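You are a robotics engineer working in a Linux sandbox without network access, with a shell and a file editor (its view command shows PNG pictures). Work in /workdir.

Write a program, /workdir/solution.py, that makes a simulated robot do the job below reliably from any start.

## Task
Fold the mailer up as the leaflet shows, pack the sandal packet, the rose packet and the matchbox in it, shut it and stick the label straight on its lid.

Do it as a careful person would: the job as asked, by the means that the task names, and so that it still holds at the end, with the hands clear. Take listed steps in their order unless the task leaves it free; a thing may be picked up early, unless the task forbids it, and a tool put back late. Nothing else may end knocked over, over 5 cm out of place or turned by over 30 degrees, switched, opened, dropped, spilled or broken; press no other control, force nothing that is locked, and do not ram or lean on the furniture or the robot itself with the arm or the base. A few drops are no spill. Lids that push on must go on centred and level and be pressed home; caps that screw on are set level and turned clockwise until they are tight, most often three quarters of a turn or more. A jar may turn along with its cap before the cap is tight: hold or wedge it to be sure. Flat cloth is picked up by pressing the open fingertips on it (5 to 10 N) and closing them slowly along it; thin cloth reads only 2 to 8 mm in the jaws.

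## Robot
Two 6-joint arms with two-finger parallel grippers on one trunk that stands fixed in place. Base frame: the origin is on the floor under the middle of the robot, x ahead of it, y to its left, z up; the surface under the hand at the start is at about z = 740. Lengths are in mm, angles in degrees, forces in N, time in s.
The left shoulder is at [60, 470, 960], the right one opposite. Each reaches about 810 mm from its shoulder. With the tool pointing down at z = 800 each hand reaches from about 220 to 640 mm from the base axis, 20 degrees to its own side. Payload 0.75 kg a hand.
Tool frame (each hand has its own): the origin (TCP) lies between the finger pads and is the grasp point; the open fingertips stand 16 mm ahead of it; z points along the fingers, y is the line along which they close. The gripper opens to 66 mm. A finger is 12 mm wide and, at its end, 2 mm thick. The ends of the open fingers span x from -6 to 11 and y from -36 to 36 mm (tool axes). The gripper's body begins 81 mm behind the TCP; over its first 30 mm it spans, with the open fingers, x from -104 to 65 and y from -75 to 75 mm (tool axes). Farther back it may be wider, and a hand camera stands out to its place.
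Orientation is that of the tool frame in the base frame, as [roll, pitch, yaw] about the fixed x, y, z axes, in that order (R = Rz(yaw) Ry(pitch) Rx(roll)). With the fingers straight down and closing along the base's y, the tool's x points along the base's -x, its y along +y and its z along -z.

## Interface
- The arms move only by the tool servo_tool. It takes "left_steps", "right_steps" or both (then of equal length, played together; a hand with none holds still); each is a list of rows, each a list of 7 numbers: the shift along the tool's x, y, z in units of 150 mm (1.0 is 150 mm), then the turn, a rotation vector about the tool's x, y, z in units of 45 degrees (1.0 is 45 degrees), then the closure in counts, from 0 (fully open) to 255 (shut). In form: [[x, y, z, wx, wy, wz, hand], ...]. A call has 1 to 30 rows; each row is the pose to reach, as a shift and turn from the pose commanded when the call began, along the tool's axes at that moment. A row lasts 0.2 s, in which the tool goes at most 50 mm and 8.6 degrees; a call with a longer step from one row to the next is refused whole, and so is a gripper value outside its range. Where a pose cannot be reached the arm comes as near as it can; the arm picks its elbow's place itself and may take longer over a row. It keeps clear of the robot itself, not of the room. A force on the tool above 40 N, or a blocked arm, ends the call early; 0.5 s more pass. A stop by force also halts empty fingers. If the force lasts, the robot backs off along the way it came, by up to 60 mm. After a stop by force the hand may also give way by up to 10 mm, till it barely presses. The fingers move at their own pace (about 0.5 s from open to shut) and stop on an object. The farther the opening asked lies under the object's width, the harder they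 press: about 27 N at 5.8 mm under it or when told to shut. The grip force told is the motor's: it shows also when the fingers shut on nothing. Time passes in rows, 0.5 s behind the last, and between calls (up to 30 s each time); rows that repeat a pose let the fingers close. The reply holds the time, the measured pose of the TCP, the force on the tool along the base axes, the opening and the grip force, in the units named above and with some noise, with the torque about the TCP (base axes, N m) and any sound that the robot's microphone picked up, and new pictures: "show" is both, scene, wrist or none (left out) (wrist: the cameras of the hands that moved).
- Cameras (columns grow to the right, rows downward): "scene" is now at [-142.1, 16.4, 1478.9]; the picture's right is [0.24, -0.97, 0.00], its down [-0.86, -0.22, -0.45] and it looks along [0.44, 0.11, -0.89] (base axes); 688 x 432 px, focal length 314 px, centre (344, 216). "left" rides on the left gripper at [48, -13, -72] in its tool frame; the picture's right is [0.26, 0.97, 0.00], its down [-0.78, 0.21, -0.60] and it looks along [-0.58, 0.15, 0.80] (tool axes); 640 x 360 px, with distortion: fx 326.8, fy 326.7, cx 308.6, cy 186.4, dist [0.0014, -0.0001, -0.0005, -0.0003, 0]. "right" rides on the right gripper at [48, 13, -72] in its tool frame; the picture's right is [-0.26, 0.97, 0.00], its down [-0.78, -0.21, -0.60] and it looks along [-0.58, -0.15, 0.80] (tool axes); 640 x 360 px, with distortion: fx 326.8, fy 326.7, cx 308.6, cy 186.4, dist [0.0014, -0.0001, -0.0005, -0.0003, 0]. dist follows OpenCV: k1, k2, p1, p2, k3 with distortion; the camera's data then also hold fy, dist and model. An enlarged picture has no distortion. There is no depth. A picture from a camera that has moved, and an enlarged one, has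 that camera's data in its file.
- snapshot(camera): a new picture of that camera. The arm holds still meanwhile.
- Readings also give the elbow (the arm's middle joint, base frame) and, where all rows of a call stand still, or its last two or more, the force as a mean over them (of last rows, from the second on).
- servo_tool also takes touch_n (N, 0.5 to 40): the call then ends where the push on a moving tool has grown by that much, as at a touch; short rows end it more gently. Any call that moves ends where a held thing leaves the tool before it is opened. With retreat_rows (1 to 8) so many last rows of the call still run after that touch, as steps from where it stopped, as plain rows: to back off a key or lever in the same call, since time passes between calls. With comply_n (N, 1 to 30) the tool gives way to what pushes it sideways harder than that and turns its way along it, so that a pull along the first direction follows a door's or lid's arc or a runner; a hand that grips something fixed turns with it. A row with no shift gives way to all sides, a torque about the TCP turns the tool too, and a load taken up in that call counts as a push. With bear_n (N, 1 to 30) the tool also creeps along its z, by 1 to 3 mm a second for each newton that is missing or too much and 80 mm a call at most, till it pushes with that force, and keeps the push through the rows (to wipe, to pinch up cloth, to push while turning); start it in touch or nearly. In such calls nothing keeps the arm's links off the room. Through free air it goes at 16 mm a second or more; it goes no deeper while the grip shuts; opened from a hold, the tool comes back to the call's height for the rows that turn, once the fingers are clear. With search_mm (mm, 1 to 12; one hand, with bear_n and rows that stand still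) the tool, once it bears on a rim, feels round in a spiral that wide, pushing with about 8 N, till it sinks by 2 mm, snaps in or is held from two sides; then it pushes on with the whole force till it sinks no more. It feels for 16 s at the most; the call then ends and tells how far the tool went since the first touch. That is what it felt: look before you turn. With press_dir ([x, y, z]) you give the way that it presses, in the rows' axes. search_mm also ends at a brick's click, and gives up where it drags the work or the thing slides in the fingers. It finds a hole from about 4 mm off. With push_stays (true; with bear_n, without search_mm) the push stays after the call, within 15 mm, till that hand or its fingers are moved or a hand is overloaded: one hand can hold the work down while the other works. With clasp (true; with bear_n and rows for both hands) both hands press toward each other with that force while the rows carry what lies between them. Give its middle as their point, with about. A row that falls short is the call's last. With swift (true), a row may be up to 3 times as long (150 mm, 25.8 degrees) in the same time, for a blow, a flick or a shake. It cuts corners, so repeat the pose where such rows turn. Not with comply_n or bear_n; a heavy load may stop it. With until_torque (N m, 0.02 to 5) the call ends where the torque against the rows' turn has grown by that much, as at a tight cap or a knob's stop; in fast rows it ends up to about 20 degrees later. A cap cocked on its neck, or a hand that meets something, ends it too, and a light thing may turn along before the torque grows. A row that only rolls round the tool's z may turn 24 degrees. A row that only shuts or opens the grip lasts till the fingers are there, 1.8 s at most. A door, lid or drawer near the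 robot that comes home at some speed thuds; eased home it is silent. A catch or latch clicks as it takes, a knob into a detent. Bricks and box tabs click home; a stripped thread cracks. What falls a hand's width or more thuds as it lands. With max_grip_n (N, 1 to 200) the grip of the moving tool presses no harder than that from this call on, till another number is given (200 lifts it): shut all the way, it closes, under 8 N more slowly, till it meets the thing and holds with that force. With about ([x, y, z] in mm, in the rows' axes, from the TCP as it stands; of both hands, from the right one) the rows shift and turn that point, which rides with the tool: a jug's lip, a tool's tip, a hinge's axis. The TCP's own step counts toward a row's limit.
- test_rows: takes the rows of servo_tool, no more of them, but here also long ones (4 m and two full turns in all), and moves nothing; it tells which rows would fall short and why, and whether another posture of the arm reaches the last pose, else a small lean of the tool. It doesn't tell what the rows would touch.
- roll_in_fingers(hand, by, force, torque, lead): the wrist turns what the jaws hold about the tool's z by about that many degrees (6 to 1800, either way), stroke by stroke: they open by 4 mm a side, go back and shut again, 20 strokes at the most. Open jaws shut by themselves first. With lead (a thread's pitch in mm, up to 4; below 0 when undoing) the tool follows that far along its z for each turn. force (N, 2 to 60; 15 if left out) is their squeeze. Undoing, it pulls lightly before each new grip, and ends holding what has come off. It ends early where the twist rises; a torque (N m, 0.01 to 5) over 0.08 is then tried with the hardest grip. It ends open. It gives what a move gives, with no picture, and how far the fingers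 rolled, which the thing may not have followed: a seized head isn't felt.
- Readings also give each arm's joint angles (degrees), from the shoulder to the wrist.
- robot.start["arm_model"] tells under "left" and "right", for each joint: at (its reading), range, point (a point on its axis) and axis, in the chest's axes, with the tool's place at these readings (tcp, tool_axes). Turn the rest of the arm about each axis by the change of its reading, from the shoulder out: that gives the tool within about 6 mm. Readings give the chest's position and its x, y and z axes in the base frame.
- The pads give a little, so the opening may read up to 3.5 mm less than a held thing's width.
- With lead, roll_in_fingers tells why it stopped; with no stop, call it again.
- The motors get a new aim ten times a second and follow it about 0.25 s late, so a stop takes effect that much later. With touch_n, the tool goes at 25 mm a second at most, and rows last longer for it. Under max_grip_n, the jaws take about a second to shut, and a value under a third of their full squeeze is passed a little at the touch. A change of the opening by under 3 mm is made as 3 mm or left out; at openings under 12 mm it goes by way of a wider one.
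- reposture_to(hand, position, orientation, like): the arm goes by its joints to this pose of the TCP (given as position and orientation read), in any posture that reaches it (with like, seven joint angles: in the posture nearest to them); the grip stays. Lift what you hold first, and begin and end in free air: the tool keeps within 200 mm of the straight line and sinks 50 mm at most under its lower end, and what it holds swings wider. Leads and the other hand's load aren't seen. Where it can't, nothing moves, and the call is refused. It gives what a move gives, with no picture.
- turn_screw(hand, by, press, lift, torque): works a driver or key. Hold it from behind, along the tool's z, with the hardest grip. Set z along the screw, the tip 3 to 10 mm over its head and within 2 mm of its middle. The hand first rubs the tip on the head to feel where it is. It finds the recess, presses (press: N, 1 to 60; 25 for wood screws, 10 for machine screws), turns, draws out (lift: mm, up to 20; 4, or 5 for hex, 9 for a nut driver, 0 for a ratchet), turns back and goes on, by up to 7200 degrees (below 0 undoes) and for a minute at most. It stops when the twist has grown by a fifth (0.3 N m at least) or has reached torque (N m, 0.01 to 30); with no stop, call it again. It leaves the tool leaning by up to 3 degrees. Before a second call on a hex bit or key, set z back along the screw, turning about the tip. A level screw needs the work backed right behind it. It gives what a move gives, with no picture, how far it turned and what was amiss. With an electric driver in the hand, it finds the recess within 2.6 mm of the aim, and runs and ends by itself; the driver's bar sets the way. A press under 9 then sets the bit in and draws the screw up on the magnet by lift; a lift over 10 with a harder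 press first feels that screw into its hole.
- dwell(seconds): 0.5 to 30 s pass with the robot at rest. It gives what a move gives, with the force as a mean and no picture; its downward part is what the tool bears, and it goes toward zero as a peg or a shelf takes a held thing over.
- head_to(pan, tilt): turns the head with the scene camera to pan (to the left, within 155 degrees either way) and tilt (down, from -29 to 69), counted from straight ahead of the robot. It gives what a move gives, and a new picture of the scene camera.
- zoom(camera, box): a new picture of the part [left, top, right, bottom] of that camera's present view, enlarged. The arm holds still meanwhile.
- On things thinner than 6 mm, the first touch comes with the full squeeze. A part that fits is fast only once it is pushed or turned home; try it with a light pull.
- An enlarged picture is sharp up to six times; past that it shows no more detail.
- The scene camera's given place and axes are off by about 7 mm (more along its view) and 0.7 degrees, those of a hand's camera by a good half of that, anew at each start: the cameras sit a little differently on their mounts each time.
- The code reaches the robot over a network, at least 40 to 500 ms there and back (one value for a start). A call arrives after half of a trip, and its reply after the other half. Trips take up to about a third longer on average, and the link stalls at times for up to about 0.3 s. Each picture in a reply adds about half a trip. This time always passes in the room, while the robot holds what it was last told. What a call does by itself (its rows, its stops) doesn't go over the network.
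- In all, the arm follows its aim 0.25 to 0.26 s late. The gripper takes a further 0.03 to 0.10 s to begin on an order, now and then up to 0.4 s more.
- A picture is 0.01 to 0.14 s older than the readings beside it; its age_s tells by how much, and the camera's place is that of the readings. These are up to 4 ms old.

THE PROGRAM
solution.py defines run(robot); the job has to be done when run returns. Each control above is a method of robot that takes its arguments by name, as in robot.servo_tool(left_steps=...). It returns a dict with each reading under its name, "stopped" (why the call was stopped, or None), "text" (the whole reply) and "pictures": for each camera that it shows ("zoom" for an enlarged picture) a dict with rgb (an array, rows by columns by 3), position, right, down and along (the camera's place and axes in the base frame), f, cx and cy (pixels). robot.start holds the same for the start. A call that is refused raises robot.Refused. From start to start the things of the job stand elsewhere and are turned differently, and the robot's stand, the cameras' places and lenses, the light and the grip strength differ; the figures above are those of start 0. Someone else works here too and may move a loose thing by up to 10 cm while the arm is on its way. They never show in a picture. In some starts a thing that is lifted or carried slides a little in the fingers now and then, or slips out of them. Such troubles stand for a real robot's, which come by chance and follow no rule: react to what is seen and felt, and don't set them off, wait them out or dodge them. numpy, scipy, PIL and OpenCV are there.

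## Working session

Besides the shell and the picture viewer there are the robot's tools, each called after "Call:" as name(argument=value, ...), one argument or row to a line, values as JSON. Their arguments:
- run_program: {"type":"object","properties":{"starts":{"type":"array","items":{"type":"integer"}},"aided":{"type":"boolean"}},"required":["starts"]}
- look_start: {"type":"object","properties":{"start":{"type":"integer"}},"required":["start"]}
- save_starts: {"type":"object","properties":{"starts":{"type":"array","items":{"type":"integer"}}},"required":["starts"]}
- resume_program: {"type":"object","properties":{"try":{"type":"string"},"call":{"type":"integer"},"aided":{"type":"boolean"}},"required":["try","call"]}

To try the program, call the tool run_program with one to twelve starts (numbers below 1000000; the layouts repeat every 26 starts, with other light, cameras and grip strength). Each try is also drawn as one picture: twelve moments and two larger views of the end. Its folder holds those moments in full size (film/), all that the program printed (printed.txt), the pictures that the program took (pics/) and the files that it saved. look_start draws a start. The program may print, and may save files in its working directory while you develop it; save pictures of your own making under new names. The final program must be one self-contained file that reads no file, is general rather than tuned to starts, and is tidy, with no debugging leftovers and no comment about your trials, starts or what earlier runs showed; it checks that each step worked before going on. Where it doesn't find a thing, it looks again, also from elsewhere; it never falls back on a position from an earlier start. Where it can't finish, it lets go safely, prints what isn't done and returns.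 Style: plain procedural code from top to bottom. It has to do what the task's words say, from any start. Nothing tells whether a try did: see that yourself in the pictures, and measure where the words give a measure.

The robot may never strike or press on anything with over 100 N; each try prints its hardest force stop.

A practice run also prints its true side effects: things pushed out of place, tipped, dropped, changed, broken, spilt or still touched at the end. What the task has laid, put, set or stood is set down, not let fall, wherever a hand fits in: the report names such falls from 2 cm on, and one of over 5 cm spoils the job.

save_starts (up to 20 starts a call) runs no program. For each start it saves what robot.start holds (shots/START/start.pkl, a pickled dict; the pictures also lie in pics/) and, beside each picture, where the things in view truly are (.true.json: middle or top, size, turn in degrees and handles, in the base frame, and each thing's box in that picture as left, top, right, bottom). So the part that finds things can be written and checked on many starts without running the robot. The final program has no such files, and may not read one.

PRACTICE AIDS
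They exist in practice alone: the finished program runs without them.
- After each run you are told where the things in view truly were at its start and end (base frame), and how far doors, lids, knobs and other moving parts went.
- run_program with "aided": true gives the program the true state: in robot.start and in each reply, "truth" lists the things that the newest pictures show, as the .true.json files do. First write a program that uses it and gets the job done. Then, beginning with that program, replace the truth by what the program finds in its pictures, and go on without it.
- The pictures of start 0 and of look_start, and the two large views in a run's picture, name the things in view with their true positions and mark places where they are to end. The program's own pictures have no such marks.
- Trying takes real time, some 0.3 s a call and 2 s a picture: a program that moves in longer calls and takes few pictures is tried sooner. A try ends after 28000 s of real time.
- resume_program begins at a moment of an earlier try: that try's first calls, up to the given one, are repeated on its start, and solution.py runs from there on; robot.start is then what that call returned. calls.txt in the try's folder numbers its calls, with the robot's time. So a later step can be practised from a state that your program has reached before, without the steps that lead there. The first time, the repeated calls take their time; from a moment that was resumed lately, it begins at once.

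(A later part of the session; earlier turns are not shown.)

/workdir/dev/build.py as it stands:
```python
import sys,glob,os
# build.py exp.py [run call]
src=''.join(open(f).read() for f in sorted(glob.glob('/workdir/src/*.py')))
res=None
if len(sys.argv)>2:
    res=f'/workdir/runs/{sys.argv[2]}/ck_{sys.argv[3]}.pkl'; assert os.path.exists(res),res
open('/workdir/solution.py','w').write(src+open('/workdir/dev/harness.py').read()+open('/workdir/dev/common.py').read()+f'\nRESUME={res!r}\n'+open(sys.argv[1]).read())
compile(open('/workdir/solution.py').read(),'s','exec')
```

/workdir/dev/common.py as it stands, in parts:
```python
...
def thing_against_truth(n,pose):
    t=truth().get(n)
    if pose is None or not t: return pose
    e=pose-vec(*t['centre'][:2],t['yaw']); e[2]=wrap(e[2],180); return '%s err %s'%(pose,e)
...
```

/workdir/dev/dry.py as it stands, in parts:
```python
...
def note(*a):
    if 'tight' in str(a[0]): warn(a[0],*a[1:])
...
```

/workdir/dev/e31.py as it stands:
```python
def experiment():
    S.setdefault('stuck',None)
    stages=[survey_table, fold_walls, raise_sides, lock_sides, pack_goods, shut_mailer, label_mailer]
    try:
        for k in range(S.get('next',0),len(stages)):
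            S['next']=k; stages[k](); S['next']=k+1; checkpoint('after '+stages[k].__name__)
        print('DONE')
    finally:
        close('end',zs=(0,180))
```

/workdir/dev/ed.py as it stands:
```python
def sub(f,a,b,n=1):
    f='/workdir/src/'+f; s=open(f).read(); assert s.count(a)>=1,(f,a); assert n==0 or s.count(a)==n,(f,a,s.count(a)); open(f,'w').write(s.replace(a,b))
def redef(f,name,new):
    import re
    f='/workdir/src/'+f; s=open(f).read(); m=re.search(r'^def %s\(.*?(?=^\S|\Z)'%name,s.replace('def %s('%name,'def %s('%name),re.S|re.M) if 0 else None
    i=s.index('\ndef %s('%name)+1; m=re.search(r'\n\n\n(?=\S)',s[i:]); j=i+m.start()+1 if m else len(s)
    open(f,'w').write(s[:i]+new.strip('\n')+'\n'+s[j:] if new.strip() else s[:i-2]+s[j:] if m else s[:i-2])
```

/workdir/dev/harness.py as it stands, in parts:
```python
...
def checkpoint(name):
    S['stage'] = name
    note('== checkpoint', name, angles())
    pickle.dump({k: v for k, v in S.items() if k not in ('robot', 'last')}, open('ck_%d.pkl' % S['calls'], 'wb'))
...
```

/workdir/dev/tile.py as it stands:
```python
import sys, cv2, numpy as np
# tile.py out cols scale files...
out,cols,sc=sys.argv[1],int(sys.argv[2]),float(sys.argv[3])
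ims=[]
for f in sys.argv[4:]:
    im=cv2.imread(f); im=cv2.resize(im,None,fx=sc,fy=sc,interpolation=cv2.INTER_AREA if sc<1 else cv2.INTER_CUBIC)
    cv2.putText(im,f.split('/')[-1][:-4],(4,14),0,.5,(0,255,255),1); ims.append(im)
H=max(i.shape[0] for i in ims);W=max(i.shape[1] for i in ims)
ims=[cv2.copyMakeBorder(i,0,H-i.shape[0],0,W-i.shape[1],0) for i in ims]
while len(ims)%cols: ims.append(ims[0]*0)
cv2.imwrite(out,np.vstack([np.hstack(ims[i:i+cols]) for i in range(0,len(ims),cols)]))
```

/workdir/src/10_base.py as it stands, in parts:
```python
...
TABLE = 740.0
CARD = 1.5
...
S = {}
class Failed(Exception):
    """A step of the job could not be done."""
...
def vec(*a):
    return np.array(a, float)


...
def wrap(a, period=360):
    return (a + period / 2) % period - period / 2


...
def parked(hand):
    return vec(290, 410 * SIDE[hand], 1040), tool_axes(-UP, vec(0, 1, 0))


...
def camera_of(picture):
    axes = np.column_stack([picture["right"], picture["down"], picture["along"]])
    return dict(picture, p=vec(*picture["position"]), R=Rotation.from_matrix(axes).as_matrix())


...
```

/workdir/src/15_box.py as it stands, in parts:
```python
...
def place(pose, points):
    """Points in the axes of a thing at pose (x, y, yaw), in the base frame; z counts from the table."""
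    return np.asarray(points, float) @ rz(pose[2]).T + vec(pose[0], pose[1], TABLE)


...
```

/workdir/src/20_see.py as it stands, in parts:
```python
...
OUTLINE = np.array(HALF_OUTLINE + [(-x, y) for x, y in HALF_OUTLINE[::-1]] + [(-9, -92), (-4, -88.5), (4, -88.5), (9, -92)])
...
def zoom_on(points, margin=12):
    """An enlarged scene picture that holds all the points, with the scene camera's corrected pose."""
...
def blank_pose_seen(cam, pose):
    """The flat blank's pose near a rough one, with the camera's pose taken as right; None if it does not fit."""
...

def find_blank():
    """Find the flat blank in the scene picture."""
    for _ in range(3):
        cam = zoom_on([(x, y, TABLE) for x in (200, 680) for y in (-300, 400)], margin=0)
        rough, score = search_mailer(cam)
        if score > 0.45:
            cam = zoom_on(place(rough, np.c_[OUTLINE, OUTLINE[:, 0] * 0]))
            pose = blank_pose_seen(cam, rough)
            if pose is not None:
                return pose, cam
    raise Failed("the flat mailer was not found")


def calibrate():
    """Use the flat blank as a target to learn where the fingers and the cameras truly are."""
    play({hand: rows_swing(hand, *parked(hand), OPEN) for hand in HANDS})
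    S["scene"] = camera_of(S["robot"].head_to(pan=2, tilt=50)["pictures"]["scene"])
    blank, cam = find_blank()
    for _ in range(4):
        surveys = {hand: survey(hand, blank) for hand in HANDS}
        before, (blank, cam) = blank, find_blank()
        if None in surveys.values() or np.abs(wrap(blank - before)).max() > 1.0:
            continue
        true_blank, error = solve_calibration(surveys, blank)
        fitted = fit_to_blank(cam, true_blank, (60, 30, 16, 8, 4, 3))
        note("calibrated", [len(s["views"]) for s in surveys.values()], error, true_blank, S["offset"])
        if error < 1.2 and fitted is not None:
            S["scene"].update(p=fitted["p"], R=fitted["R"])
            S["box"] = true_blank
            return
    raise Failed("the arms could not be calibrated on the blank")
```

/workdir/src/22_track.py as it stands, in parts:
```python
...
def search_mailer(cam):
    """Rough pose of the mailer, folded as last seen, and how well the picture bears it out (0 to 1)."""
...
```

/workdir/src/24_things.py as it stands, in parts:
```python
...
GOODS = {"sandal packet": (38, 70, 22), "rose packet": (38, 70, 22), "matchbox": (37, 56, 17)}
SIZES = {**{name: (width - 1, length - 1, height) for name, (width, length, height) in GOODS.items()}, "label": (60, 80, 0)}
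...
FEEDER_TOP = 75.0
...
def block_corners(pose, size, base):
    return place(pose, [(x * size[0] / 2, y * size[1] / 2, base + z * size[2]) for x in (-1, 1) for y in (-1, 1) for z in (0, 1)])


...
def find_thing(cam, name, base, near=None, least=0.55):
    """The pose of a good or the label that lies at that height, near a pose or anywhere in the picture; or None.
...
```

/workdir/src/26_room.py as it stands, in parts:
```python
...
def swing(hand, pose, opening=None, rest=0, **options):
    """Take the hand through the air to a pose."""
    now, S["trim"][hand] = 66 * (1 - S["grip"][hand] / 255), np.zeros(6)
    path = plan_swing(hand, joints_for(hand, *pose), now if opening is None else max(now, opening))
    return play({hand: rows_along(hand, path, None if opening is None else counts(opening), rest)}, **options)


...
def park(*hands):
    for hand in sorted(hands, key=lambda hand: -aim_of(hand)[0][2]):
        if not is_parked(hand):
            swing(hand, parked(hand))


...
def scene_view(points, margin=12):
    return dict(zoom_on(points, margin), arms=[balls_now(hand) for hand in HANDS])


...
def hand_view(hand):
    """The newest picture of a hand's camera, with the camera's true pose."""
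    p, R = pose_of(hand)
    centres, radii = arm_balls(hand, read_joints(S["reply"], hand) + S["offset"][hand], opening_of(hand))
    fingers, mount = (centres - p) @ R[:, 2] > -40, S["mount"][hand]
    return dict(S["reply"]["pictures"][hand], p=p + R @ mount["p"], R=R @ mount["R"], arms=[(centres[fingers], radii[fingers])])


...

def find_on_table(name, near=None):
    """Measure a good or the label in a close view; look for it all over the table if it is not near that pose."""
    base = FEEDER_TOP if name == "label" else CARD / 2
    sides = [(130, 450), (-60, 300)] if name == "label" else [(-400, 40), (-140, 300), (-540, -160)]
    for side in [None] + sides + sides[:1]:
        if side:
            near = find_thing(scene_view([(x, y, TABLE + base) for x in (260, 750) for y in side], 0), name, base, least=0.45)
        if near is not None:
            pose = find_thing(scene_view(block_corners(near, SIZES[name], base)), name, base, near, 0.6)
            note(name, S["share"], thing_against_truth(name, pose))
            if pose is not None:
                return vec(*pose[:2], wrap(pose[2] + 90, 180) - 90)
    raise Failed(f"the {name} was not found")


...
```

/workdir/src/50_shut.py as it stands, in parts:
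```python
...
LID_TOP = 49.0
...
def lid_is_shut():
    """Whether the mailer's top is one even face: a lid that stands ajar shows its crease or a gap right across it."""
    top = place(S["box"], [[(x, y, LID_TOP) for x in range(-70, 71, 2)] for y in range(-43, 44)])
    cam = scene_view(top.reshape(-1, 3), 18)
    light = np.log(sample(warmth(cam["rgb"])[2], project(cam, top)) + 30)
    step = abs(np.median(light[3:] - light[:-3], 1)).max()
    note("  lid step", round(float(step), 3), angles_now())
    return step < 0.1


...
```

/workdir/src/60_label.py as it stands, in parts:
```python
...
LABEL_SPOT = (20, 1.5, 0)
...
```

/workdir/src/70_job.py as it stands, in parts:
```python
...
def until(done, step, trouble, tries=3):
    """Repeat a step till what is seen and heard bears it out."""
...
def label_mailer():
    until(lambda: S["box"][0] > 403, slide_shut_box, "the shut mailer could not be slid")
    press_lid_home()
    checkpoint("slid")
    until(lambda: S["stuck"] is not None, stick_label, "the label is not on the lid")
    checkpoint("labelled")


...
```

```bash
cd /workdir; grep -h "stuck\|lid step" runs/07[3-6]_start*/notes.txt | cut -c1-230; cat dev/harness.py; cat dev/common.py | head -120
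```

```text
[433]   lid step 0.02 [361, -1, 741] y-91 t0 
[473] stuck [1.0] [ 0.1 -0.5  0. ] {'name': 'label', 'centre': [416.0, -20.0, 789.0], 'size': [60.0, 80.0, 0.0], 'yaw': -90.0, 'tilt': 2, 'foot_top_z': [787.0, 790.0]}
[400]   lid step 0.49 [361, -10, 741] y-89 t0 wR=93
[392]   lid step 0.01 [365, -6, 741] y-87 t0 
[434] stuck [1.0] [-4.   4.5 -1.8] {'name': 'label', 'centre': [421.0, -24.0, 791.0], 'size': [60.0, 80.0, 0.0], 'yaw': -92.0, 'tilt': 0, 'foot_top_z': [790.0, 792.0]}
[464]   lid step 0.03 [350, -11, 741] y-92 t0 tR=87
[506] stuck [0.78] [-5.3 -2.3  1.3] {'name': 'label', 'centre': [416.0, -27.0, 788.0], 'size': [60.0, 80.0, 0.0], 'yaw': -87.0, 'tilt': 2, 'foot_top_z': [786.0, 790.0]}
[413]   lid step 0.01 [361, -2, 741] y-92 t0 
[453] stuck [1.0] [-3.9  4.1  0.4] {'name': 'label', 'centre': [429.0, -19.0, 789.0], 'size': [60.0, 80.0, 0.0], 'yaw': -90.0, 'tilt': 2, 'foot_top_z': [788.0, 790.0]}
[379]   lid step 0.01 [356, 4, 741] y-85 t0 
[419] stuck [1.0] [-2.4 -0.9 -0.2] {'name': 'label', 'centre': [417.0, -15.0, 789.0], 'size': [60.0, 80.0, 0.0], 'yaw': -91.0, 'tilt': 2, 'foot_top_z': [787.0, 790.0]}
[426]   lid step 0.57 [335, -5, 741] y-78 t0 wL=91 wR=94
[397]   lid step 0.01 [365, -8, 741] y-90 t0 
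[439] stuck [1.0] [-3.4  6.8  0.9] {'name': 'label', 'centre': [425.0, -27.0, 791.0], 'size': [60.0, 80.0, 0.0], 'yaw': -90.0, 'tilt': 0, 'foot_top_z': [790.0, 791.0]}
[400]   lid step 0.01 [360, -3, 741] y-91 t0 tR=89
[442] stuck [1.0] [-0.4  0.6 -0.2] {'name': 'label', 'centre': [417.0, -22.0, 789.0], 'size': [60.0, 80.0, 0.0], 'yaw': -89.0, 'tilt': 2, 'foot_top_z': [787.0, 790.0]}
[398]   lid step 0.01 [364, -1, 741] y-91 t0 tR=88
[440] stuck [1.0] [-4.5  0.7  0.6] {'name': 'label', 'centre': [420.0, -15.0, 789.0], 'size': [60.0, 80.0, 0.0], 'yaw': -88.0, 'tilt': 2, 'foot_top_z': [787.0, 790.0]}
[392]   lid step 0.02 [367, -5, 741] y-90 t0 
[434] stuck [1.0] [-4.6 -0.7  0.1] {'name': 'label', 'centre': [423.0, -19.0, 789.0], 'size': [60.0, 80.0, 0.0], 'yaw': -90.0, 'tilt': 2, 'foot_top_z': [788.0, 790.0]}
[451]   lid step 0.01 [351, 6, 741] y-89 t0 
[493] stuck [1.0] [-3.3 -1.5  1. ] {'name': 'label', 'centre': [412.0, -13.0, 789.0], 'size': [60.0, 80.0, 0.0], 'yaw': -90.0, 'tilt': 2, 'foot_top_z': [787.0, 790.0]}
[391]   lid step 0.01 [360, 4, 741] y-91 t0 
[433] stuck [1.0] [-2.2  0.  -3. ] {'name': 'label', 'centre': [417.0, -13.0, 789.0], 'size': [60.0, 80.0, 0.0], 'yaw': -92.0, 'tilt': 2, 'foot_top_z': [787.0, 790.0]}
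[432]   lid step 0.01 [352, -4, 741] y-91 t0 tR=89
[476] stuck [1.0, 1.0] [-5.   0.7  1. ] {'name': 'label', 'centre': [415.0, -19.0, 789.0], 'size': [60.0, 80.0, 0.0], 'yaw': -86.0, 'tilt': 2, 'foot_top_z': [787.0, 790.0]}
[399]   lid step 0.01 [361, 6, 741] y-92 t0 tL=88
[445] stuck [1.0, 1.0] [-1.7 -0.6  0.2] {'name': 'label', 'centre': [427.0, -8.0, 789.0], 'size': [60.0, 80.0, 0.0], 'yaw': -87.0, 'tilt': 2, 'foot_top_z': [787.0, 790.0]}
[413]   lid step 0.02 [372, 1, 741] y-96 t0 
[457] stuck [1.0, 1.0] [-0.6  4.1 -0.1] {'name': 'label', 'centre': [428.0, -19.0, 789.0], 'size': [60.0, 80.0, 0.0], 'yaw': -89.0, 'tilt': 2, 'foot_top_z': [788.0, 790.0]}
[464]   lid step 0.01 [349, -1, 741] y-91 t0 
[510] stuck [1.0, 1.0] [-0.6  4.1 -2.5] {'name': 'label', 'centre': [396.0, -23.0, 789.0], 'size': [60.0, 80.0, 0.0], 'yaw': -102.0, 'tilt': 2, 'foot_top_z': [788.0, 790.0]}
[438]   lid step 0.01 [376, -1, 741] y-93 t0 
[482] stuck [0.79, 0.79] [-3.5  0.4  0.8] {'name': 'label', 'centre': [427.0, -16.0, 789.0], 'size': [60.0, 80.0, 0.0], 'yaw': -88.0, 'tilt': 2, 'foot_top_z': [787.0, 790.0]}
[432]   lid step 0.01 [360, 9, 741] y-91 t0 
[478] stuck [1.0, 1.0] [-1.6  1.2  0.5] {'name': 'label', 'centre': [394.0, -9.0, 789.0], 'size': [60.0, 80.0, 0.0], 'yaw': -99.0, 'tilt': 2, 'foot_top_z': [787.0, 790.0]}
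[432]   lid step 0.01 [350, 6, 741] y-91 t0 tL=88
[476] stuck [1.0, 1.0] [-0.2  1.   0.4] {'name': 'label', 'centre': [417.0, -13.0, 789.0], 'size': [60.0, 80.0, 0.0], 'yaw': -89.0, 'tilt': 2, 'foot_top_z': [788.0, 790.0]}
[425]   lid step 0.01 [356, -2, 741] y-92 t0 tL=88
[469] stuck [1.0, 1.0] [-3.2  3.9  1.3] {'name': 'label', 'centre': [426.0, -19.0, 789.0], 'size': [60.0, 80.0, 0.0], 'yaw': -88.0, 'tilt': 2, 'foot_top_z': [788.0, 790.0]}
[397]   lid step 0.01 [354, 7, 741] y-89 t0 tL=88
[443] stuck [1.0, 1.0] [-0.7  1.2  0.3] {'name': 'label', 'centre': [417.0, -13.0, 789.0], 'size': [60.0, 80.0, 0.0], 'yaw': -90.0, 'tilt': 2, 'foot_top_z': [788.0, 790.0]}
[367]   lid step 0.01 [359, -5, 741] y-91 t0 tR=90
[413] stuck [0.98, 0.98] [-3.3  1.4  0.2] {'name': 'label', 'centre': [416.0, -22.0, 789.0], 'size': [60.0, 80.0, 0.0], 'yaw': -89.0, 'tilt': 2, 'foot_top_z': [787.0, 790.0]}
[462]   lid step 0.01 [355, 3, 741] y-89 t0 tL=88
[508] stuck [0.78, 0.78] [-4.8 -0.8  1.1] {'name': 'label', 'centre': [419.0, -14.0, 788.0], 'size': [60.0, 80.0, 0.0], 'yaw': -87.0, 'tilt': 2, 'foot_top_z': [786.0, 790.0]}
[389]   lid step 0.02 [367, -13, 741] y-94 t0 
[433] stuck [1.0, 1.0] [-3.2  4.4  0.2] {'name': 'label', 'centre': [431.0, -28.0, 789.0], 'size': [60.0, 80.0, 0.0], 'yaw': -86.0, 'tilt': 2, 'foot_top_z': [788.0, 790.0]}
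[412]   lid step 0.01 [372, 3, 741] y-90 t0 
[470] stuck [1.0, 1.0] [-1.5  1.7  0.3] {'name': 'label', 'centre': [426.0, -16.0, 789.0], 'size': [60.0, 80.0, 0.0], 'yaw': -88.0, 'tilt': 2, 'foot_top_z': [788.0, 790.0]}


# ================= dev harness
import pickle, os, copy, time, traceback
np.set_printoptions(precision=1, suppress=True, linewidth=200)
LOG = []
def note(*a):
    with open('notes.txt', 'a') as f:
        print('[%d]' % S.get('calls', 0), *[round(float(x), 2) if isinstance(x, (float, np.floating)) else x for x in a], file=f)
SHORT = {'front wall':'F','back wall':'B','left front ear':'eLF','right front ear':'eRF','left back ear':'eLB','right back ear':'eRB','left outer wall':'oL','right outer wall':'oR','left wall top':'tL','right wall top':'tR','left inner wall':'iL','right inner wall':'iR','lid':'lid','tuck flap':'tuck','left lid wing':'wL','right lid wing':'wR'}
def truth(r=None):
    r = r or S.get('last') or S['reply']
    return {t['name']: t for t in r.get('truth', [])}
def angles(r=None):
    T = truth(r); m = T.get('mailer')
    return (('%s y%d t%d ' % ([int(x) for x in m['centre']], m['yaw'], m['tilt'])) if m else '') + ' '.join('%s=%d' % (v, round(T['mailer ' + k]['now'])) for k, v in SHORT.items() if 'mailer ' + k in T)
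class Spy:
    def __init__(s, robot): s.r = robot; s.start = robot.start; s.Refused = robot.Refused
    def __getattr__(s, name):
        f = getattr(s.r, name)
        def g(**k):
            try: r = f(**k)
            finally: S['calls'] = S.get('calls', 0) + 1
            S['last'] = r
            LOG.append(dict(n=S['calls'], name=name, args=k, stage=S.get('stage'), reply={a: b for a, b in r.items() if a != 'pictures'}, command=copy.deepcopy(S.get('command')), aim=copy.deepcopy(S.get('aim')), **{a: copy.deepcopy(S.get(a)) for a in ('push','grip','heading','box')}))
            if name == 'servo_tool':
                why = r['stopped'] or next((v for a, v in r.items() if 'out of reach' in a), None)
                if why and 'touch' not in why[:90]: note('  !!', why[:200])
                for a in r:
                    if 'sound' in a or 'heard' in a: note('  sound', a, r[a])
            return r
        return g
def checkpoint(name):
    S['stage'] = name
    note('== checkpoint', name, angles())
    pickle.dump({k: v for k, v in S.items() if k not in ('robot', 'last')}, open('ck_%d.pkl' % S['calls'], 'wb'))
def state(hand, pt=None):
    p, R = pose_of(hand); a, _ = aim_of(hand)
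    tip = p + R @ (TIP if pt is None else pt); b = S['box']
    return '%s tip %s lag %s F %s o%.1f' % (hand[0], rz(b[2]).T @ (tip - place(b, (0, 0, 0))), rz(b[2]).T @ (a - p), rz(b[2]).T @ vec(*S['reply'][hand + '_wrist_force']), S['reply'][hand + '_opening'])
def shot(tag='', wide=1.0):
    c = zoom_on(place(S['box'], [(x * wide, y * wide, z) for x in (-150, 150) for y in (-100, 130) for z in (0, 110)]))
    note('shot', tag, angles())
    return c
def run(robot):
    spy = Spy(robot)
    try:
        if RESUME:
            S.update(pickle.load(open(RESUME, 'rb'))); S['robot'] = spy; S['reply'] = robot.start if 'left_position' in robot.start else S['reply']
        else:
            begin(spy); S['calls'] = 0
        experiment()
    except Failed as e:
        note('FAILED', e); print('FAILED', e)
    except Exception:
        note(traceback.format_exc()); print(traceback.format_exc()[-600:])
    finally:
        pickle.dump(dict(log=LOG, S={k: v for k, v in S.items() if k not in ('robot', 'last')}), open('log.pkl', 'wb'))
LONG={'front':'front wall','back':'back wall','tuck':'tuck flap','lid':'lid',**{h+' '+a:h+' '+b for h in HANDS for a,b in (('front ear','front ear'),('back ear','back ear'),('outer','outer wall'),('top','wall top'),('inner','inner wall'),('wing','lid wing'))}}
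def ang(name):
    t=truth().get('mailer '+LONG[name]); return t['now'] if t else np.nan
def close(tag,xs=(-190,190),ys=(-110,150),zs=(0,120)):
    c=zoom_on([at(x,y,z) for x in xs for y in ys for z in zs]); note(tag,angles()); return c
def true_box():
    T=truth(); m=T['mailer']; x0=vec(m['centre'][0],m['centre'][1],m['yaw']); P=[(vec(0,0,0),vec(*m['centre']))]; A=[]
    for n,loc,ax in (('front wall',(0,-50.9,0),(-1,0,0)),('back wall',(0,50.9,0),(1,0,0)),('left outer wall',(-85.7,0,0),(0,1,0)),('right outer wall',(85.7,0,0),(0,-1,0))):
        t=T.get('mailer '+n)
        if t: P.append((vec(*loc),vec(*t['pivot']))); A.append((vec(*ax),vec(*t['axis'])))
    return least_squares(lambda x:np.concatenate([(place(x,a)-b)[:2] for a,b in P]+[(rz(x[2])@a-b)[:2]*100 for a,b in A]+[[x[2]-x0[2]]]),x0).x
def follow_truth():
    if 'mailer' not in truth(): note('no truth'); return
    S.setdefault('bias',S['box']-true_box()); S['box']=true_box()+S['bias']
    S.setdefault('angles',{}).update({n:ang(n) for n in LONG if ang(n)==ang(n)})
def mf(p): return rz(S['box'][2]).T@(p-at(0,0,0))
def true_good(n):
    t=truth().get(n); 
    if not t: return None
    return vec(t['centre'][0],t['centre'][1],t['yaw'])+vec(*S['bias'][:2],0)
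def goods_in_box():
    T=truth(); return {n[:4]:(mf(vec(*T[n]['centre']))+rz(S['box'][2]).T@vec(*S['bias'][:2],0)).round().tolist()+[round(wrap(T[n]['yaw']-S['box'][2],180)),T[n]['tilt']] for n in GOODS if n in T}
def label_shot(r=75):
    p=tip_of('left')+vec(30,0,-20); c=zoom_on([p+vec(x,y,0) for x in (-r,r) for y in (-r,r)]); t=truth().get('label'); note('label',t and (t['centre'],t['yaw'],t['tilt'],t['size'])); return c
def angles_now(): return angles()
def abbr(n): return ''.join(w[0] for w in n.split()) if ' ' in n else n
def seen_against_truth(doubts):
    T=truth(); o='%s '%S['box']
    if 'mailer' in T:
        S.setdefault('bias',S['box']-true_box()); e=S['box']-true_box()-S['bias']; e[2]=wrap(e[2])
        if abs(e).max()>1: o+='ERR%s '%e
        if T['mailer']['tilt']: o+='TILT%d '%T['mailer']['tilt']
    return o+' '.join('%s=%d%s'%(abbr(n),round(S['angles'][n]),'' if abs(ang(n)-S['angles'][n])<2 else '?' if ang(n)!=ang(n) else '(%d)'%ang(n)) for n in doubts if doubts[n]>2 or abs(ang(n)-S['angles'][n])>3)
def thing_against_truth(n,pose):
    t=truth().get(n)
    if pose is None or not t: return pose
    e=pose-vec(*t['centre'][:2],t['yaw']); e[2]=wrap(e[2],180); return '%s err %s'%(pose,e)
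DEBUG=False
def peek(hand):
    note(' ',inspect.stack()[1].function,state(hand))
    if DEBUG: close('   ',zs=(0,180))
import inspect
```

```bash
cd /workdir; cp -r src dev/bak/src_077; cat > /tmp/p1.py <<'EOF'
exec(open('/workdir/dev/ed.py').read())
redef('20_see.py','find_blank','''def turn_head(pan):
    S["scene"] = camera_of(S["robot"].head_to(pan=pan, tilt=50)["pictures"]["scene"])


def find_blank():
    """Find the flat blank in the scene picture, with the head turned another way if need be."""
    for pan in (-10, 14, 2):
        cam = zoom_on([(x, y, TABLE) for x in (200, 680) for y in (-300, 400)], margin=0)
        rough, score = search_mailer(cam)
        if score > 0.45:
            cam = zoom_on(place(rough, np.c_[OUTLINE, OUTLINE[:, 0] * 0]))
            pose = blank_pose_seen(cam, rough)
            if pose is not None:
                return pose, cam
        turn_head(pan)
    raise Failed("the flat mailer was not found")
''')
sub('20_see.py','''    S["scene"] = camera_of(S["robot"].head_to(pan=2, tilt=50)["pictures"]["scene"])
''','''    turn_head(2)
''')
redef('26_room.py','find_on_table','''def measured(name, base, near):
    """The pose of a good or the label in a close scene view of where it roughly is; or None."""
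    return None if near is None else find_thing(scene_view(block_corners(near, SIZES[name], base)), name, base, near, 0.6)


def sightings(name, base, near):
    """Tries at finding a good or the label: near a pose, all over the scene picture, and through the hands' cameras."""
    yield measured(name, base, near)
    for side in [(130, 450), (-60, 300)] if name == "label" else [(-400, 40), (-140, 300), (-540, -160), (-400, 40)]:
        cam = scene_view([(x, y, TABLE + base) for x in (260, 750) for y in side], 0)
        yield measured(name, base, find_thing(cam, name, base, least=0.45))
    for hand, x, y in (("right", 300, -240), ("right", 430, -240), ("left", 300, 280), ("left", 400, 120)):
        swing(hand, (vec(x, y, 970), parked(hand)[1]), rest=3, show="wrist")
        pose = find_thing(hand_view(hand), name, base, least=0.65)
        note("by hand", name, S["share"], thing_against_truth(name, pose))
        park(hand)
        yield pose


def find_on_table(name, near=None):
    for pose in sightings(name, FEEDER_TOP if name == "label" else CARD / 2, near):
        if pose is not None:
            note(name, S["share"], thing_against_truth(name, pose))
            return vec(*pose[:2], wrap(pose[2] + 90, 180) - 90)
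    raise Failed(f"the {name} was not found")
''')
sub('50_shut.py','''"""Whether the mailer's top is one even face: a lid that stands ajar shows its crease or a gap right across it."""
    top = place(S["box"], [[(x, y, LID_TOP) for x in range(-70, 71, 2)] for y in range(-43, 44)])''',
'''"""Whether the mailer's top, beside the label's place, is one even face: a lid that stands ajar shows its crease or a
    gap right across it."""
    top = place(S["box"], [[(x, y, LID_TOP) for x in range(-70, 71, 2) if abs(x - LABEL_SPOT[0]) > 38] for y in range(-43, 44)])''')
sub('70_job.py','''    checkpoint("labelled")
''','''    until(lid_is_shut, press_lid_home, "the lid has come open", 2)
    checkpoint("labelled")
''')
EOF
python3 /tmp/p1.py; cat dev/ed.py; ls runs/075_start42 runs/075_start18 | head -60; grep -n "checkpoint" runs/075_start18/notes.txt | cut -c1-100
```

```text
def sub(f,a,b,n=1):
    f='/workdir/src/'+f; s=open(f).read(); assert s.count(a)>=1,(f,a); assert n==0 or s.count(a)==n,(f,a,s.count(a)); open(f,'w').write(s.replace(a,b))
def redef(f,name,new):
    import re
    f='/workdir/src/'+f; s=open(f).read(); m=re.search(r'^def %s\(.*?(?=^\S|\Z)'%name,s.replace('def %s('%name,'def %s('%name),re.S|re.M) if 0 else None
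    i=s.index('\ndef %s('%name)+1; m=re.search(r'\n\n\n(?=\S)',s[i:]); j=i+m.start()+1 if m else len(s)
    open(f,'w').write(s[:i]+new.strip('\n')+'\n'+s[j:] if new.strip() else s[:i-2]+s[j:] if m else s[:i-2])
runs/075_start18:
calls.txt
ck_132.pkl
ck_150.pkl
ck_168.pkl
ck_194.pkl
ck_220.pkl
ck_256.pkl
ck_278.pkl
ck_34.pkl
ck_378.pkl
ck_408.pkl
ck_432.pkl
ck_442.pkl
ck_47.pkl
ck_476.pkl
ck_60.pkl
ck_86.pkl
ck_99.pkl
film
film.png
log.pkl
notes.txt
pics
printed.txt
solution.py

runs/075_start42:
calls.txt
ck_102.pkl
ck_115.pkl
ck_147.pkl
ck_165.pkl
ck_183.pkl
ck_209.pkl
ck_235.pkl
ck_272.pkl
ck_295.pkl
ck_335.pkl
ck_34.pkl
ck_365.pkl
ck_389.pkl
ck_399.pkl
ck_433.pkl
ck_76.pkl
ck_89.pkl
film
film.png
log.pkl
notes.txt
pics
printed.txt
solution.py
7:[34] == checkpoint seen [375, 5, 741] y-97 t0 iL=0 iR=0
8:[34] == checkpoint after survey_table [375, 5, 741] y-97 t0 iL=0 iR=0
16:[47] == checkpoint set [352, 2, 741] y-92 t0 iL=0 iR=0
21:[60] == checkpoint set [354, 1, 741] y-92 t0 iL=0 iR=0
32:[86] == checkpoint set [349, 4, 741] y-90 t0 tL=0 iL=0 iR=0
36:[99] == checkpoint pried [352, 3, 741] y-90 t0 iL=0 iR=0
43:[132] == checkpoint walls [353, 5, 741] y-90 t0 tL=0 iL=0 iR=1
47:[150] == checkpoint ears [353, 6, 741] y-90 t0 tL=0 iL=0 iR=1
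51:[168] == checkpoint ears [353, 6, 741] y-90 t0 tL=0 iL=0 iR=1
52:[168] == checkpoint after fold_walls [353, 6, 741] y-90 t0 tL=0 iL=0 iR=1
59:[194] == checkpoint side up [354, -1, 741] y-89 t0 tL=1 iL=13 iR=1
66:[220] == checkpoint side up [355, 5, 741] y-90 t0 tL=1 iL=13 iR=13
67:[220] == checkpoint after raise_sides [355, 5, 741] y-90 t0 tL=1 iL=13 iR=13
83:[256] == checkpoint locked [356, 1, 741] y-90 t0 tL=1 iL=13 wL=0 wR=0
92:[278] == checkpoint locked [357, 4, 741] y-90 t0 wL=0 wR=0
93:[278] == checkpoint after lock_sides [357, 4, 741] y-90 t0 wL=0 wR=0
140:[378] == checkpoint packed [354, -7, 741] y-90 t0 wL=0 wR=0
141:[378] == checkpoint after pack_goods [354, -7, 741] y-90 t0 wL=0 wR=0
146:[408] == checkpoint wings [361, -9, 741] y-90 t0 wR=91
156:[432] == checkpoint shut [352, -4, 741] y-91 t0 tR=89
157:[432] == checkpoint after shut_mailer [352, -4, 741] y-91 t0 tR=89
160:[442] == checkpoint slid [412, -4, 741] y-88 t0 tR=89
169:[476] == checkpoint labelled [412, -4, 741] y-88 t0 tR=89
170:[476] == checkpoint after label_mailer [412, -4, 741] y-88 t0 tR=89
```

```bash
cd /workdir; cat > dev/e34.py <<'EOF'
def experiment():
    for hand, x, y in (("right", 300, -240), ("right", 430, -240), ("left", 300, 280), ("left", 400, 120)):
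        swing(hand, (vec(x, y, 970), parked(hand)[1]), rest=3, show="wrist")
        for name in list(GOODS)+['label']:
            pose = find_thing(hand_view(hand), name, FEEDER_TOP if name=='label' else CARD/2, least=0.3)
            note("by hand",hand,x, name, S["share"], pose, S['label'] if name=='label' else S['goods'][name])
        park(hand)
EOF
python3 dev/build.py dev/e34.py 075_start42 34
```

```text
(no output)
```

Call:
resume_program(
  try="075_start42",
  call=34,
  aided=true,
)

```text
start 42: the program ran to its end; ended at 119 s after 8 calls; force stops 0; side effects: none; picture: runs/078_start42/film.png
truly, at the start (base frame, mm): mailer middle [355.0, -1.0, 741.0], turned -90.0 degrees; sandal packet middle [400.0, -175.0, 753.0], turned 66.0 degrees; mailer inside top [359.0, -1.0, 742.0], turned -90.0 degrees; rose packet middle [493.0, -201.0, 751.0], turned 85.0 degrees; matchbox middle [536.0, -114.0, 750.0], turned -117.0 degrees; label middle [435.0, 296.0, 815.0], turned -66.0 degrees; mailer left outer wall middle [355.0, 109.0, 741.0], turned to -0.0 degrees (shut 90.0, open 0.0); mailer left wall top middle [355.0, 136.0, 741.0], turned to -0.0 degrees (shut 90.0, open 0.0); mailer left front ear middle [281.0, 104.0, 741.0], turned to -0.0 degrees (shut 90.0, open 0.0); mailer left inner wall middle [354.0, 161.0, 741.0], turned to -0.0 degrees (shut 90.0, open 0.0); mailer left back ear middle [428.0, 105.0, 741.0], turned to 0.0 degrees (shut 90.0, open 0.0); mailer front wall middle [281.0, -1.0, 741.0], turned to -0.0 degrees (shut 90.0, open 0.0); mailer back wall middle [431.0, 0.0, 741.0], turned to 0.0 degrees (shut 90.0, open 0.0); mailer left lid wing middle [506.0, 95.0, 741.0], turned to 0.0 degrees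 (shut 90.0, open 0.0); mailer right inner wall middle [357.0, -163.0, 741.0], turned to -0.0 degrees (shut 90.0, open 0.0); mailer right wall top middle [356.0, -137.0, 741.0], turned to -0.0 degrees (shut 90.0, open 0.0)
truly, at the end (base frame, mm): mailer middle [355.0, -1.0, 741.0], turned -90.0 degrees; sandal packet middle [400.0, -175.0, 753.0], turned 66.0 degrees; mailer inside top [359.0, -1.0, 742.0], turned -90.0 degrees; rose packet middle [493.0, -201.0, 751.0], turned 85.0 degrees; matchbox middle [536.0, -114.0, 750.0], turned -117.0 degrees; label middle [435.0, 296.0, 815.0], turned -66.0 degrees; purple pot middle [280.0, -386.0, 762.0], turned -90.0 degrees; red pot middle [280.0, -462.0, 762.0], turned -90.0 degrees; green pot middle [280.0, -310.0, 762.0], turned -90.0 degrees; yellow pot middle [280.0, -538.0, 762.0], turned -90.0 degrees; short divider middle [465.0, -381.0, 761.0], turned 0.0 degrees; short divider middle [465.0, -345.0, 761.0], turned 0.0 degrees; label feeder middle [474.0, 314.0, 777.0], turned -66.0 degrees; long divider middle [465.0, -309.0, 761.0], turned 0.0 degrees; gift box middle [465.0, -540.0, 777.0], turned -90.0 degrees; brass burner middle [345.0, -660.0, 768.0], turned -90.0 degrees
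truly, parts that move: mailer left outer wall turns from 90 (shut) to 0 (open) degrees: -0 at the start, -0 to -0 on the way, -0 at the end; mailer left wall top turns from 90 (shut) to 0 (open) degrees: -0 at the start, -0 to -0 on the way, -0 at the end; mailer left front ear turns from 90 (shut) to 0 (open) degrees: -0 at the start, -0 to -0 on the way, -0 at the end; mailer left inner wall turns from 90 (shut) to 0 (open) degrees: -0 at the start, -0 to -0 on the way, -0 at the end; mailer left back ear turns from 90 (shut) to 0 (open) degrees: 0 at the start, 0 to 0 on the way, 0 at the end; mailer front wall turns from 90 (shut) to 0 (open) degrees: -0 at the start, -0 to -0 on the way, -0 at the end; mailer back wall turns from 90 (shut) to 0 (open) degrees: 0 at the start, 0 to 0 on the way, 0 at the end; mailer left lid wing turns from 90 (shut) to 0 (open) degrees: 0 at the start, 0 to 0 on the way, 0 at the end
```

```bash
cd /workdir; cat runs/078_start42/notes.txt; ls runs/078_start42/pics | head; python3 dev/tile.py /tmp/t.png 2 1 $(ls runs/078_start42/pics/*.png | tail -4)
```

```text
[35] by hand right 300 sandal packet [0.0, 0.22, 0.39, 0.93, 0.93] [ 398.3 -174.1   66. ] [ 396.6 -174.  -114.6]
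[35] by hand right 300 rose packet [0.32, 0.36, 1.0, 1.0, 1.0] [ 491.4 -201.2   84.9] [ 488.9 -200.2  -94.6]
[35] by hand right 300 matchbox [0.4, 0.42, 0.51, 0.53, 0.53] [ 464.6 -348.7   -1.3] [ 532.9 -113.1 -118.3]
[35] by hand right 300 label [0.26, 0.41, 0.5, 0.6, 0.6] [ 650.8 -507.7  142.6] [432.4 296.7 -66.2]
[37] by hand right 430 sandal packet [0.25, 0.3, 0.37, 0.4, 0.4] [ 493.6 -553.2   90.5] [ 396.6 -174.  -114.6]
[37] by hand right 430 rose packet [0.5, 0.54, 1.0, 1.0] [ 491.8 -201.2   85.1] [ 488.9 -200.2  -94.6]
[37] by hand right 430 matchbox [0.36, 0.4, 0.4] [ 468.4 -350.1   -0.1] [ 532.9 -113.1 -118.3]
[37] by hand right 430 label [0.0, 0.37, 0.41, 0.52, 0.52] [ 586.8 -168.    78.2] [432.4 296.7 -66.2]
[39] by hand left 300 sandal packet [0.0] None [ 396.6 -174.  -114.6]
[39] by hand left 300 rose packet [0.0] None [ 488.9 -200.2  -94.6]
[39] by hand left 300 matchbox [0.0] None [ 532.9 -113.1 -118.3]
[39] by hand left 300 label [0.32, 0.32, 0.49, 1.0, 1.0] [434.  297.6 113.6] [432.4 296.7 -66.2]
[41] by hand left 400 sandal packet [0.0] None [ 396.6 -174.  -114.6]
[41] by hand left 400 rose packet [0.0] None [ 488.9 -200.2  -94.6]
[41] by hand left 400 matchbox [0.0, 0.0, 0.37, 0.73, 0.73] [ 533.  -112.9   62.2] [ 532.9 -113.1 -118.3]
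[41] by hand left 400 label [0.33, 0.37, 0.39, 0.99, 0.99] [432.8 297.2 113.9] [432.4 296.7 -66.2]
046_zoom.json
046_zoom.png
047_right.json
047_right.png
050_right.json
050_right.png
053_left.json
053_left.png
056_left.json
056_left.png
```

View /tmp/t.png

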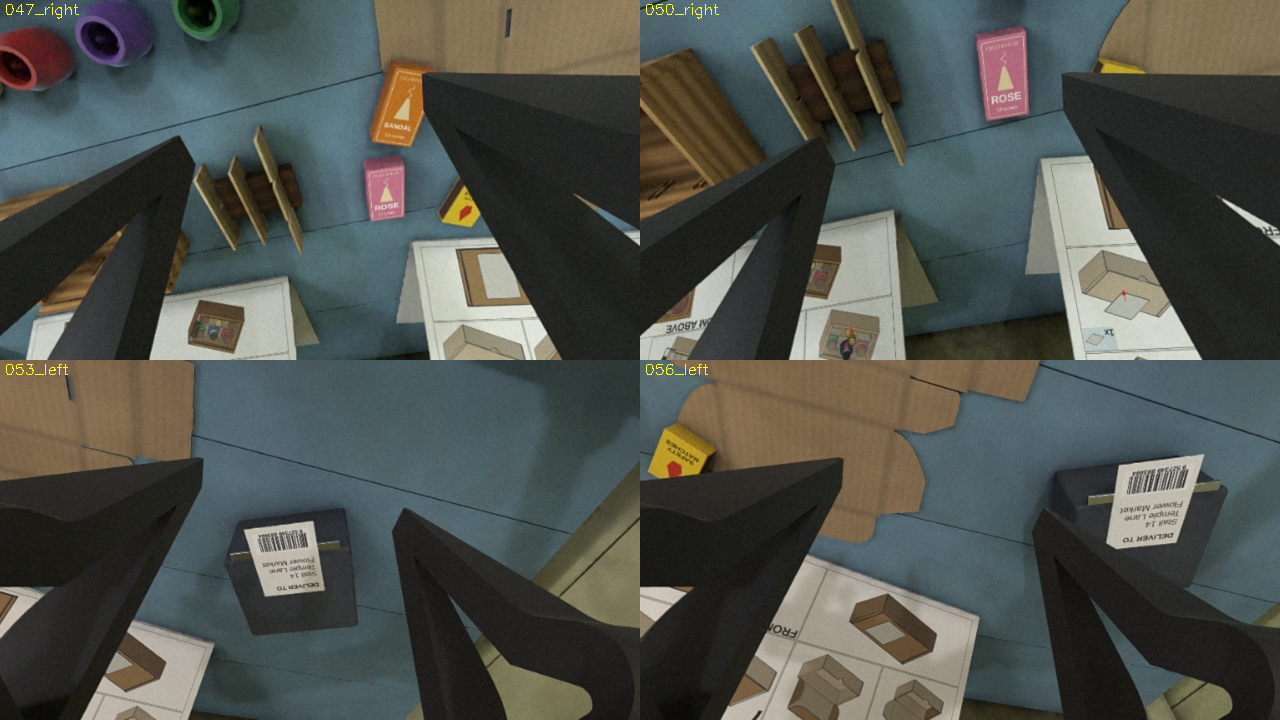

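```bash
cd /workdir; cat > /tmp/p2.py <<'EOF'
exec(open('/workdir/dev/ed.py').read())
sub('26_room.py','''(("right", 300, -240), ("right", 430, -240), ("left", 300, 280), ("left", 400, 120))''','''(("right", 300, -240), ("right", 350, -110), ("right", 440, -240), ("left", 340, 50), ("left", 300, 280))''')
sub('26_room.py','''least=0.65)''','''least=0.7)''')
EOF
python3 /tmp/p2.py; python3 dev/build.py dev/e31.py
```

```text
(no output)
```

Call:
run_program(
  starts=[53,54,58,59,62,63,67,69,71,72,73,74],
  aided=true,
)

```text
start 53: the program ran to its end; ended at 1019 s after 373 calls; force stops 0; side effects: none; picture: runs/079_start53/film.png
truly, at the start (base frame, mm): mailer middle [351.0, -5.0, 741.0], turned -79.0 degrees; sandal packet middle [302.0, -263.0, 751.0], turned 172.0 degrees; mailer inside top [354.0, -5.0, 742.0], turned -79.0 degrees; rose packet middle [577.0, -246.0, 751.0], turned 127.0 degrees; matchbox middle [412.0, -234.0, 748.0], turned 70.0 degrees; label middle [487.0, 286.0, 815.0], turned -90.0 degrees; green pot middle [330.0, -360.0, 762.0], turned -90.0 degrees; mailer left outer wall middle [329.0, 103.0, 741.0], turned to -0.0 degrees (shut 90.0, open 0.0); mailer left wall top middle [324.0, 128.0, 741.0], turned to -0.0 degrees (shut 90.0, open 0.0); mailer left inner wall middle [319.0, 154.0, 741.0], turned to 0.0 degrees (shut 90.0, open 0.0); mailer left back ear middle [402.0, 112.0, 741.0], turned to 0.0 degrees (shut 90.0, open 0.0); mailer left front ear middle [258.0, 84.0, 741.0], turned to -0.0 degrees (shut 90.0, open 0.0); purple pot middle [330.0, -436.0, 762.0], turned -90.0 degrees; mailer right inner wall middle [382.0, -164.0, 741.0], turned to 0.0 degrees (shut 90.0, open 0.0);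 long divider middle [515.0, -359.0, 761.0], turned 0.0 degrees; mailer back wall middle [424.0, 9.0, 741.0], turned to -0.0 degrees (shut 90.0, open 0.0)
truly, at the end (base frame, mm): mailer middle [357.0, -12.0, 741.0], turned -86.0 degrees; mailer inside top [361.0, -12.0, 742.0], turned -86.0 degrees; matchbox middle [363.0, -62.0, 750.0], turned 95.0 degrees; label middle [487.0, 286.0, 815.0], turned -90.0 degrees; purple pot middle [330.0, -436.0, 762.0], turned -90.0 degrees; green pot middle [330.0, -360.0, 762.0], turned -90.0 degrees; red pot middle [330.0, -512.0, 762.0], turned -90.0 degrees; yellow pot middle [330.0, -588.0, 762.0], turned -90.0 degrees; short divider middle [515.0, -395.0, 761.0], turned 0.0 degrees; short divider middle [515.0, -431.0, 761.0], turned 0.0 degrees; long divider middle [515.0, -359.0, 761.0], turned 0.0 degrees; label feeder middle [530.0, 286.0, 777.0], turned -90.0 degrees; gift box middle [515.0, -590.0, 777.0], turned -90.0 degrees; mailer right wall top middle [363.0, -96.0, 789.0], turned to 88.3 degrees (shut 90.0, open 0.0); mailer right front ear middle [333.0, -98.0, 764.0], turned to 89.4 degrees (shut 90.0, open 0.0); brass burner middle [395.0, -710.0, 768.0], turned -90.0 degrees
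truly, parts that move: mailer left outer wall turns from 90 (shut) to 0 (open) degrees: -0 at the start, -0.6 to 97.9 on the way, 89.4 at the end; mailer left wall top turns from 90 (shut) to 0 (open) degrees: -0 at the start, -0 to 95 on the way, 87.1 at the end; mailer left inner wall turns from 90 (shut) to 0 (open) degrees: 0 at the start, 0 to 105.8 on the way, 92 at the end; mailer left back ear turns from 90 (shut) to 0 (open) degrees: 0 at the start, 0 to 146.7 on the way, 89.4 at the end; mailer left front ear turns from 90 (shut) to 0 (open) degrees: -0 at the start, -0 to 143.2 on the way, 89.4 at the end; mailer right inner wall turns from 90 (shut) to 0 (open) degrees: 0 at the start, 0 to 107.1 on the way, 90.8 at the end; mailer back wall turns from 90 (shut) to 0 (open) degrees: -0 at the start, -0 to 100.8 on the way, 91.5 at the end; mailer left lid wing turns from 90 (shut) to 0 (open) degrees: 0 at the start, 0 to 151.1 on the way, 89.5 at the end
FAILED the lid does not stay shut

start 54: the program ran to its end; ended at 1121 s after 454 calls; force stops 0; side effects: none; picture: runs/079_start54/film.png
truly, at the start (base frame, mm): mailer middle [366.0, -53.0, 741.0], turned -87.0 degrees; sandal packet middle [540.0, -157.0, 753.0], turned -65.0 degrees; mailer inside top [370.0, -53.0, 742.0], turned -87.0 degrees; rose packet middle [653.0, -235.0, 751.0], turned -170.0 degrees; matchbox middle [364.0, -218.0, 750.0], turned -77.0 degrees; label middle [405.0, 278.0, 815.0], turned -60.0 degrees; mailer right inner wall middle [376.0, -215.0, 741.0], turned to 0.0 degrees (shut 90.0, open 0.0); mailer right wall top middle [374.0, -190.0, 741.0], turned to 0.0 degrees (shut 90.0, open 0.0); mailer right outer wall middle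 [373.0, -163.0, 741.0], turned to -0.0 degrees (shut 90.0, open 0.0); mailer right back ear middle [446.0, -154.0, 741.0], turned to 0.0 degrees (shut 90.0, open 0.0); green pot middle [330.0, -360.0, 762.0], turned -90.0 degrees; mailer right front ear middle [299.0, -163.0, 741.0], turned to -0.0 degrees (shut 90.0, open 0.0); long divider middle [515.0, -359.0, 761.0], turned 0.0 degrees; mailer right lid wing middle [522.0, -139.0, 741.0], turned to -0.0 degrees (shut 90.0, open 0.0); short divider middle [515.0, -395.0, 761.0], turned 0.0 degrees; mailer left inner wall middle [356.0, 108.0, 741.0], turned to -0.0 degrees (shut 90.0, open 0.0)
truly, at the end (base frame, mm): mailer middle [352.0, -13.0, 741.0], turned -92.0 degrees; mailer inside top [356.0, -13.0, 742.0], turned -92.0 degrees; matchbox middle [351.0, -64.0, 750.0], turned -92.0 degrees; label middle [405.0, 278.0, 815.0], turned -60.0 degrees; purple pot middle [330.0, -436.0, 762.0], turned -90.0 degrees; green pot middle [330.0, -360.0, 762.0], turned -90.0 degrees; red pot middle [330.0, -512.0, 762.0], turned -90.0 degrees; label feeder middle [442.0, 300.0, 777.0], turned -60.0 degrees; yellow pot middle [330.0, -588.0, 762.0], turned -90.0 degrees; short divider middle [515.0, -395.0, 761.0], turned 0.0 degrees; short divider middle [515.0, -431.0, 761.0], turned 0.0 degrees; long divider middle [515.0, -359.0, 761.0], turned 0.0 degrees; gift box middle [515.0, -590.0, 777.0], turned -90.0 degrees; mailer right wall top middle [349.0, -97.0, 789.0], turned to 87.5 degrees (shut 90.0, open 0.0); mailer right outer wall middle [348.0, -99.0, 765.0], turned to 89.4 degrees (shut 90.0, open 0.0); brass burner middle [395.0, -710.0, 768.0], turned -90.0 degrees
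truly, parts that move: mailer right inner wall turns from 90 (shut) to 0 (open) degrees: 0 at the start, 0 to 107.6 on the way, 91.6 at the end; mailer right wall top turns from 90 (shut) to 0 (open) degrees: 0 at the start, 0 to 94.5 on the way, 87.5 at the end; mailer right outer wall turns from 90 (shut) to 0 (open) degrees: -0 at the start, -0.5 to 93.9 on the way, 89.4 at the end; mailer right back ear turns from 90 (shut) to 0 (open) degrees: 0 at the start, 0 to 147.9 on the way, 89.4 at the end; mailer right front ear turns from 90 (shut) to 0 (open) degrees: -0 at the start, -1.8 to 137.8 on the way, 89.4 at the end; mailer right lid wing turns from 90 (shut) to 0 (open) degrees: -0 at the start, -0.2 to 155.2 on the way, 91.9 at the end; mailer left inner wall turns from 90 (shut) to 0 (open) degrees: -0 at the start, -0 to 106.7 on the way, 92 at the end; mailer left back ear turns from 90 (shut) to 0 (open) degrees: 0 at the start, 0 to 146.9 on the way, 89.4 at the end
FAILED the lid does not stay shut

start 58: the program ran to its end; ended at 1293 s after 466 calls; force stops 0; side effects: none; picture: runs/079_start58/film.png
truly, at the start (base frame, mm): mailer middle [382.0, 90.0, 741.0], turned 20.0 degrees; sandal packet middle [494.0, -81.0, 751.0], turned 177.0 degrees; mailer inside top [380.0, 93.0, 742.0], turned 20.0 degrees; rose packet middle [574.0, -190.0, 751.0], turned 76.0 degrees; matchbox middle [570.0, 10.0, 748.0], turned -131.0 degrees; label middle [451.0, 284.0, 815.0], turned -86.0 degrees; label feeder middle [493.0, 287.0, 777.0], turned -86.0 degrees; mailer right back ear middle [456.0, 194.0, 741.0], turned to 0.0 degrees (shut 90.0, open 0.0); mailer right lid wing middle [420.0, 264.0, 741.0], turned to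 0.0 degrees (shut 90.0, open 0.0); mailer back wall middle [356.0, 160.0, 741.0], turned to 0.0 degrees (shut 90.0, open 0.0); mailer lid middle [331.0, 230.0, 741.0], turned to 0.0 degrees (shut 90.0, open 0.0); mailer right outer wall middle [485.0, 127.0, 741.0], turned to -0.0 degrees (shut 90.0, open 0.0); mailer right wall top middle [510.0, 136.0, 741.0], turned to 0.0 degrees (shut 90.0, open 0.0); mailer right inner wall middle [534.0, 144.0, 741.0], turned to 0.0 degrees (shut 90.0, open 0.0); mailer tuck flap middle [308.0, 296.0, 741.0], turned to -0.0 degrees (shut 90.0, open 0.0); long divider middle [465.0, -309.0, 761.0], turned 0.0 degrees
truly, at the end (base frame, mm): mailer middle [352.0, 0.0, 741.0], turned -92.0 degrees; sandal packet middle [356.0, 44.0, 753.0], turned -91.0 degrees; mailer inside top [356.0, 0.0, 742.0], turned -92.0 degrees; matchbox middle [358.0, -49.0, 750.0], turned -91.0 degrees; label middle [451.0, 284.0, 815.0], turned -86.0 degrees; purple pot middle [280.0, -386.0, 762.0], turned -90.0 degrees; red pot middle [280.0, -462.0, 762.0], turned -90.0 degrees; green pot middle [280.0, -310.0, 762.0], turned -90.0 degrees; yellow pot middle [280.0, -538.0, 762.0], turned -90.0 degrees; short divider middle [465.0, -381.0, 761.0], turned 0.0 degrees; short divider middle [465.0, -345.0, 761.0], turned 0.0 degrees; long divider middle [465.0, -309.0, 761.0], turned 0.0 degrees; gift box middle [465.0, -540.0, 777.0], turned -90.0 degrees; label feeder middle [493.0, 287.0, 777.0], turned -86.0 degrees; brass burner middle [345.0, -660.0, 768.0], turned -90.0 degrees; mailer left wall top middle [354.0, 84.0, 789.0], turned to 87.9 degrees (shut 90.0, open 0.0)
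truly, parts that move: mailer right back ear turns from 90 (shut) to 0 (open) degrees: 0 at the start, 0 to 151.6 on the way, 89.4 at the end; mailer right lid wing turns from 90 (shut) to 0 (open) degrees: 0 at the start, -0.5 to 154.3 on the way, 91.4 at the end; mailer back wall turns from 90 (shut) to 0 (open) degrees: 0 at the start, 0 to 100.5 on the way, 91.3 at the end; mailer lid turns from 90 (shut) to 0 (open) degrees: 0 at the start, -7.9 to 91 on the way, 91 at the end; mailer right outer wall turns from 90 (shut) to 0 (open) degrees: -0 at the start, -0.6 to 95.1 on the way, 89.4 at the end; mailer right wall top turns from 90 (shut) to 0 (open) degrees: 0 at the start, 0 to 96.8 on the way, 88.1 at the end; mailer right inner wall turns from 90 (shut) to 0 (open) degrees: 0 at the start, 0 to 106.5 on the way, 91 at the end; mailer tuck flap turns from 90 (shut) to 0 (open) degrees: -0 at the start, -0.9 to 130.3 on the way, 88.4 at the end
FAILED the lid does not stay shut

start 59: the program ran to its end; ended at 1161 s after 400 calls; force stops 0; side effects: none; picture: runs/079_start59/film.png
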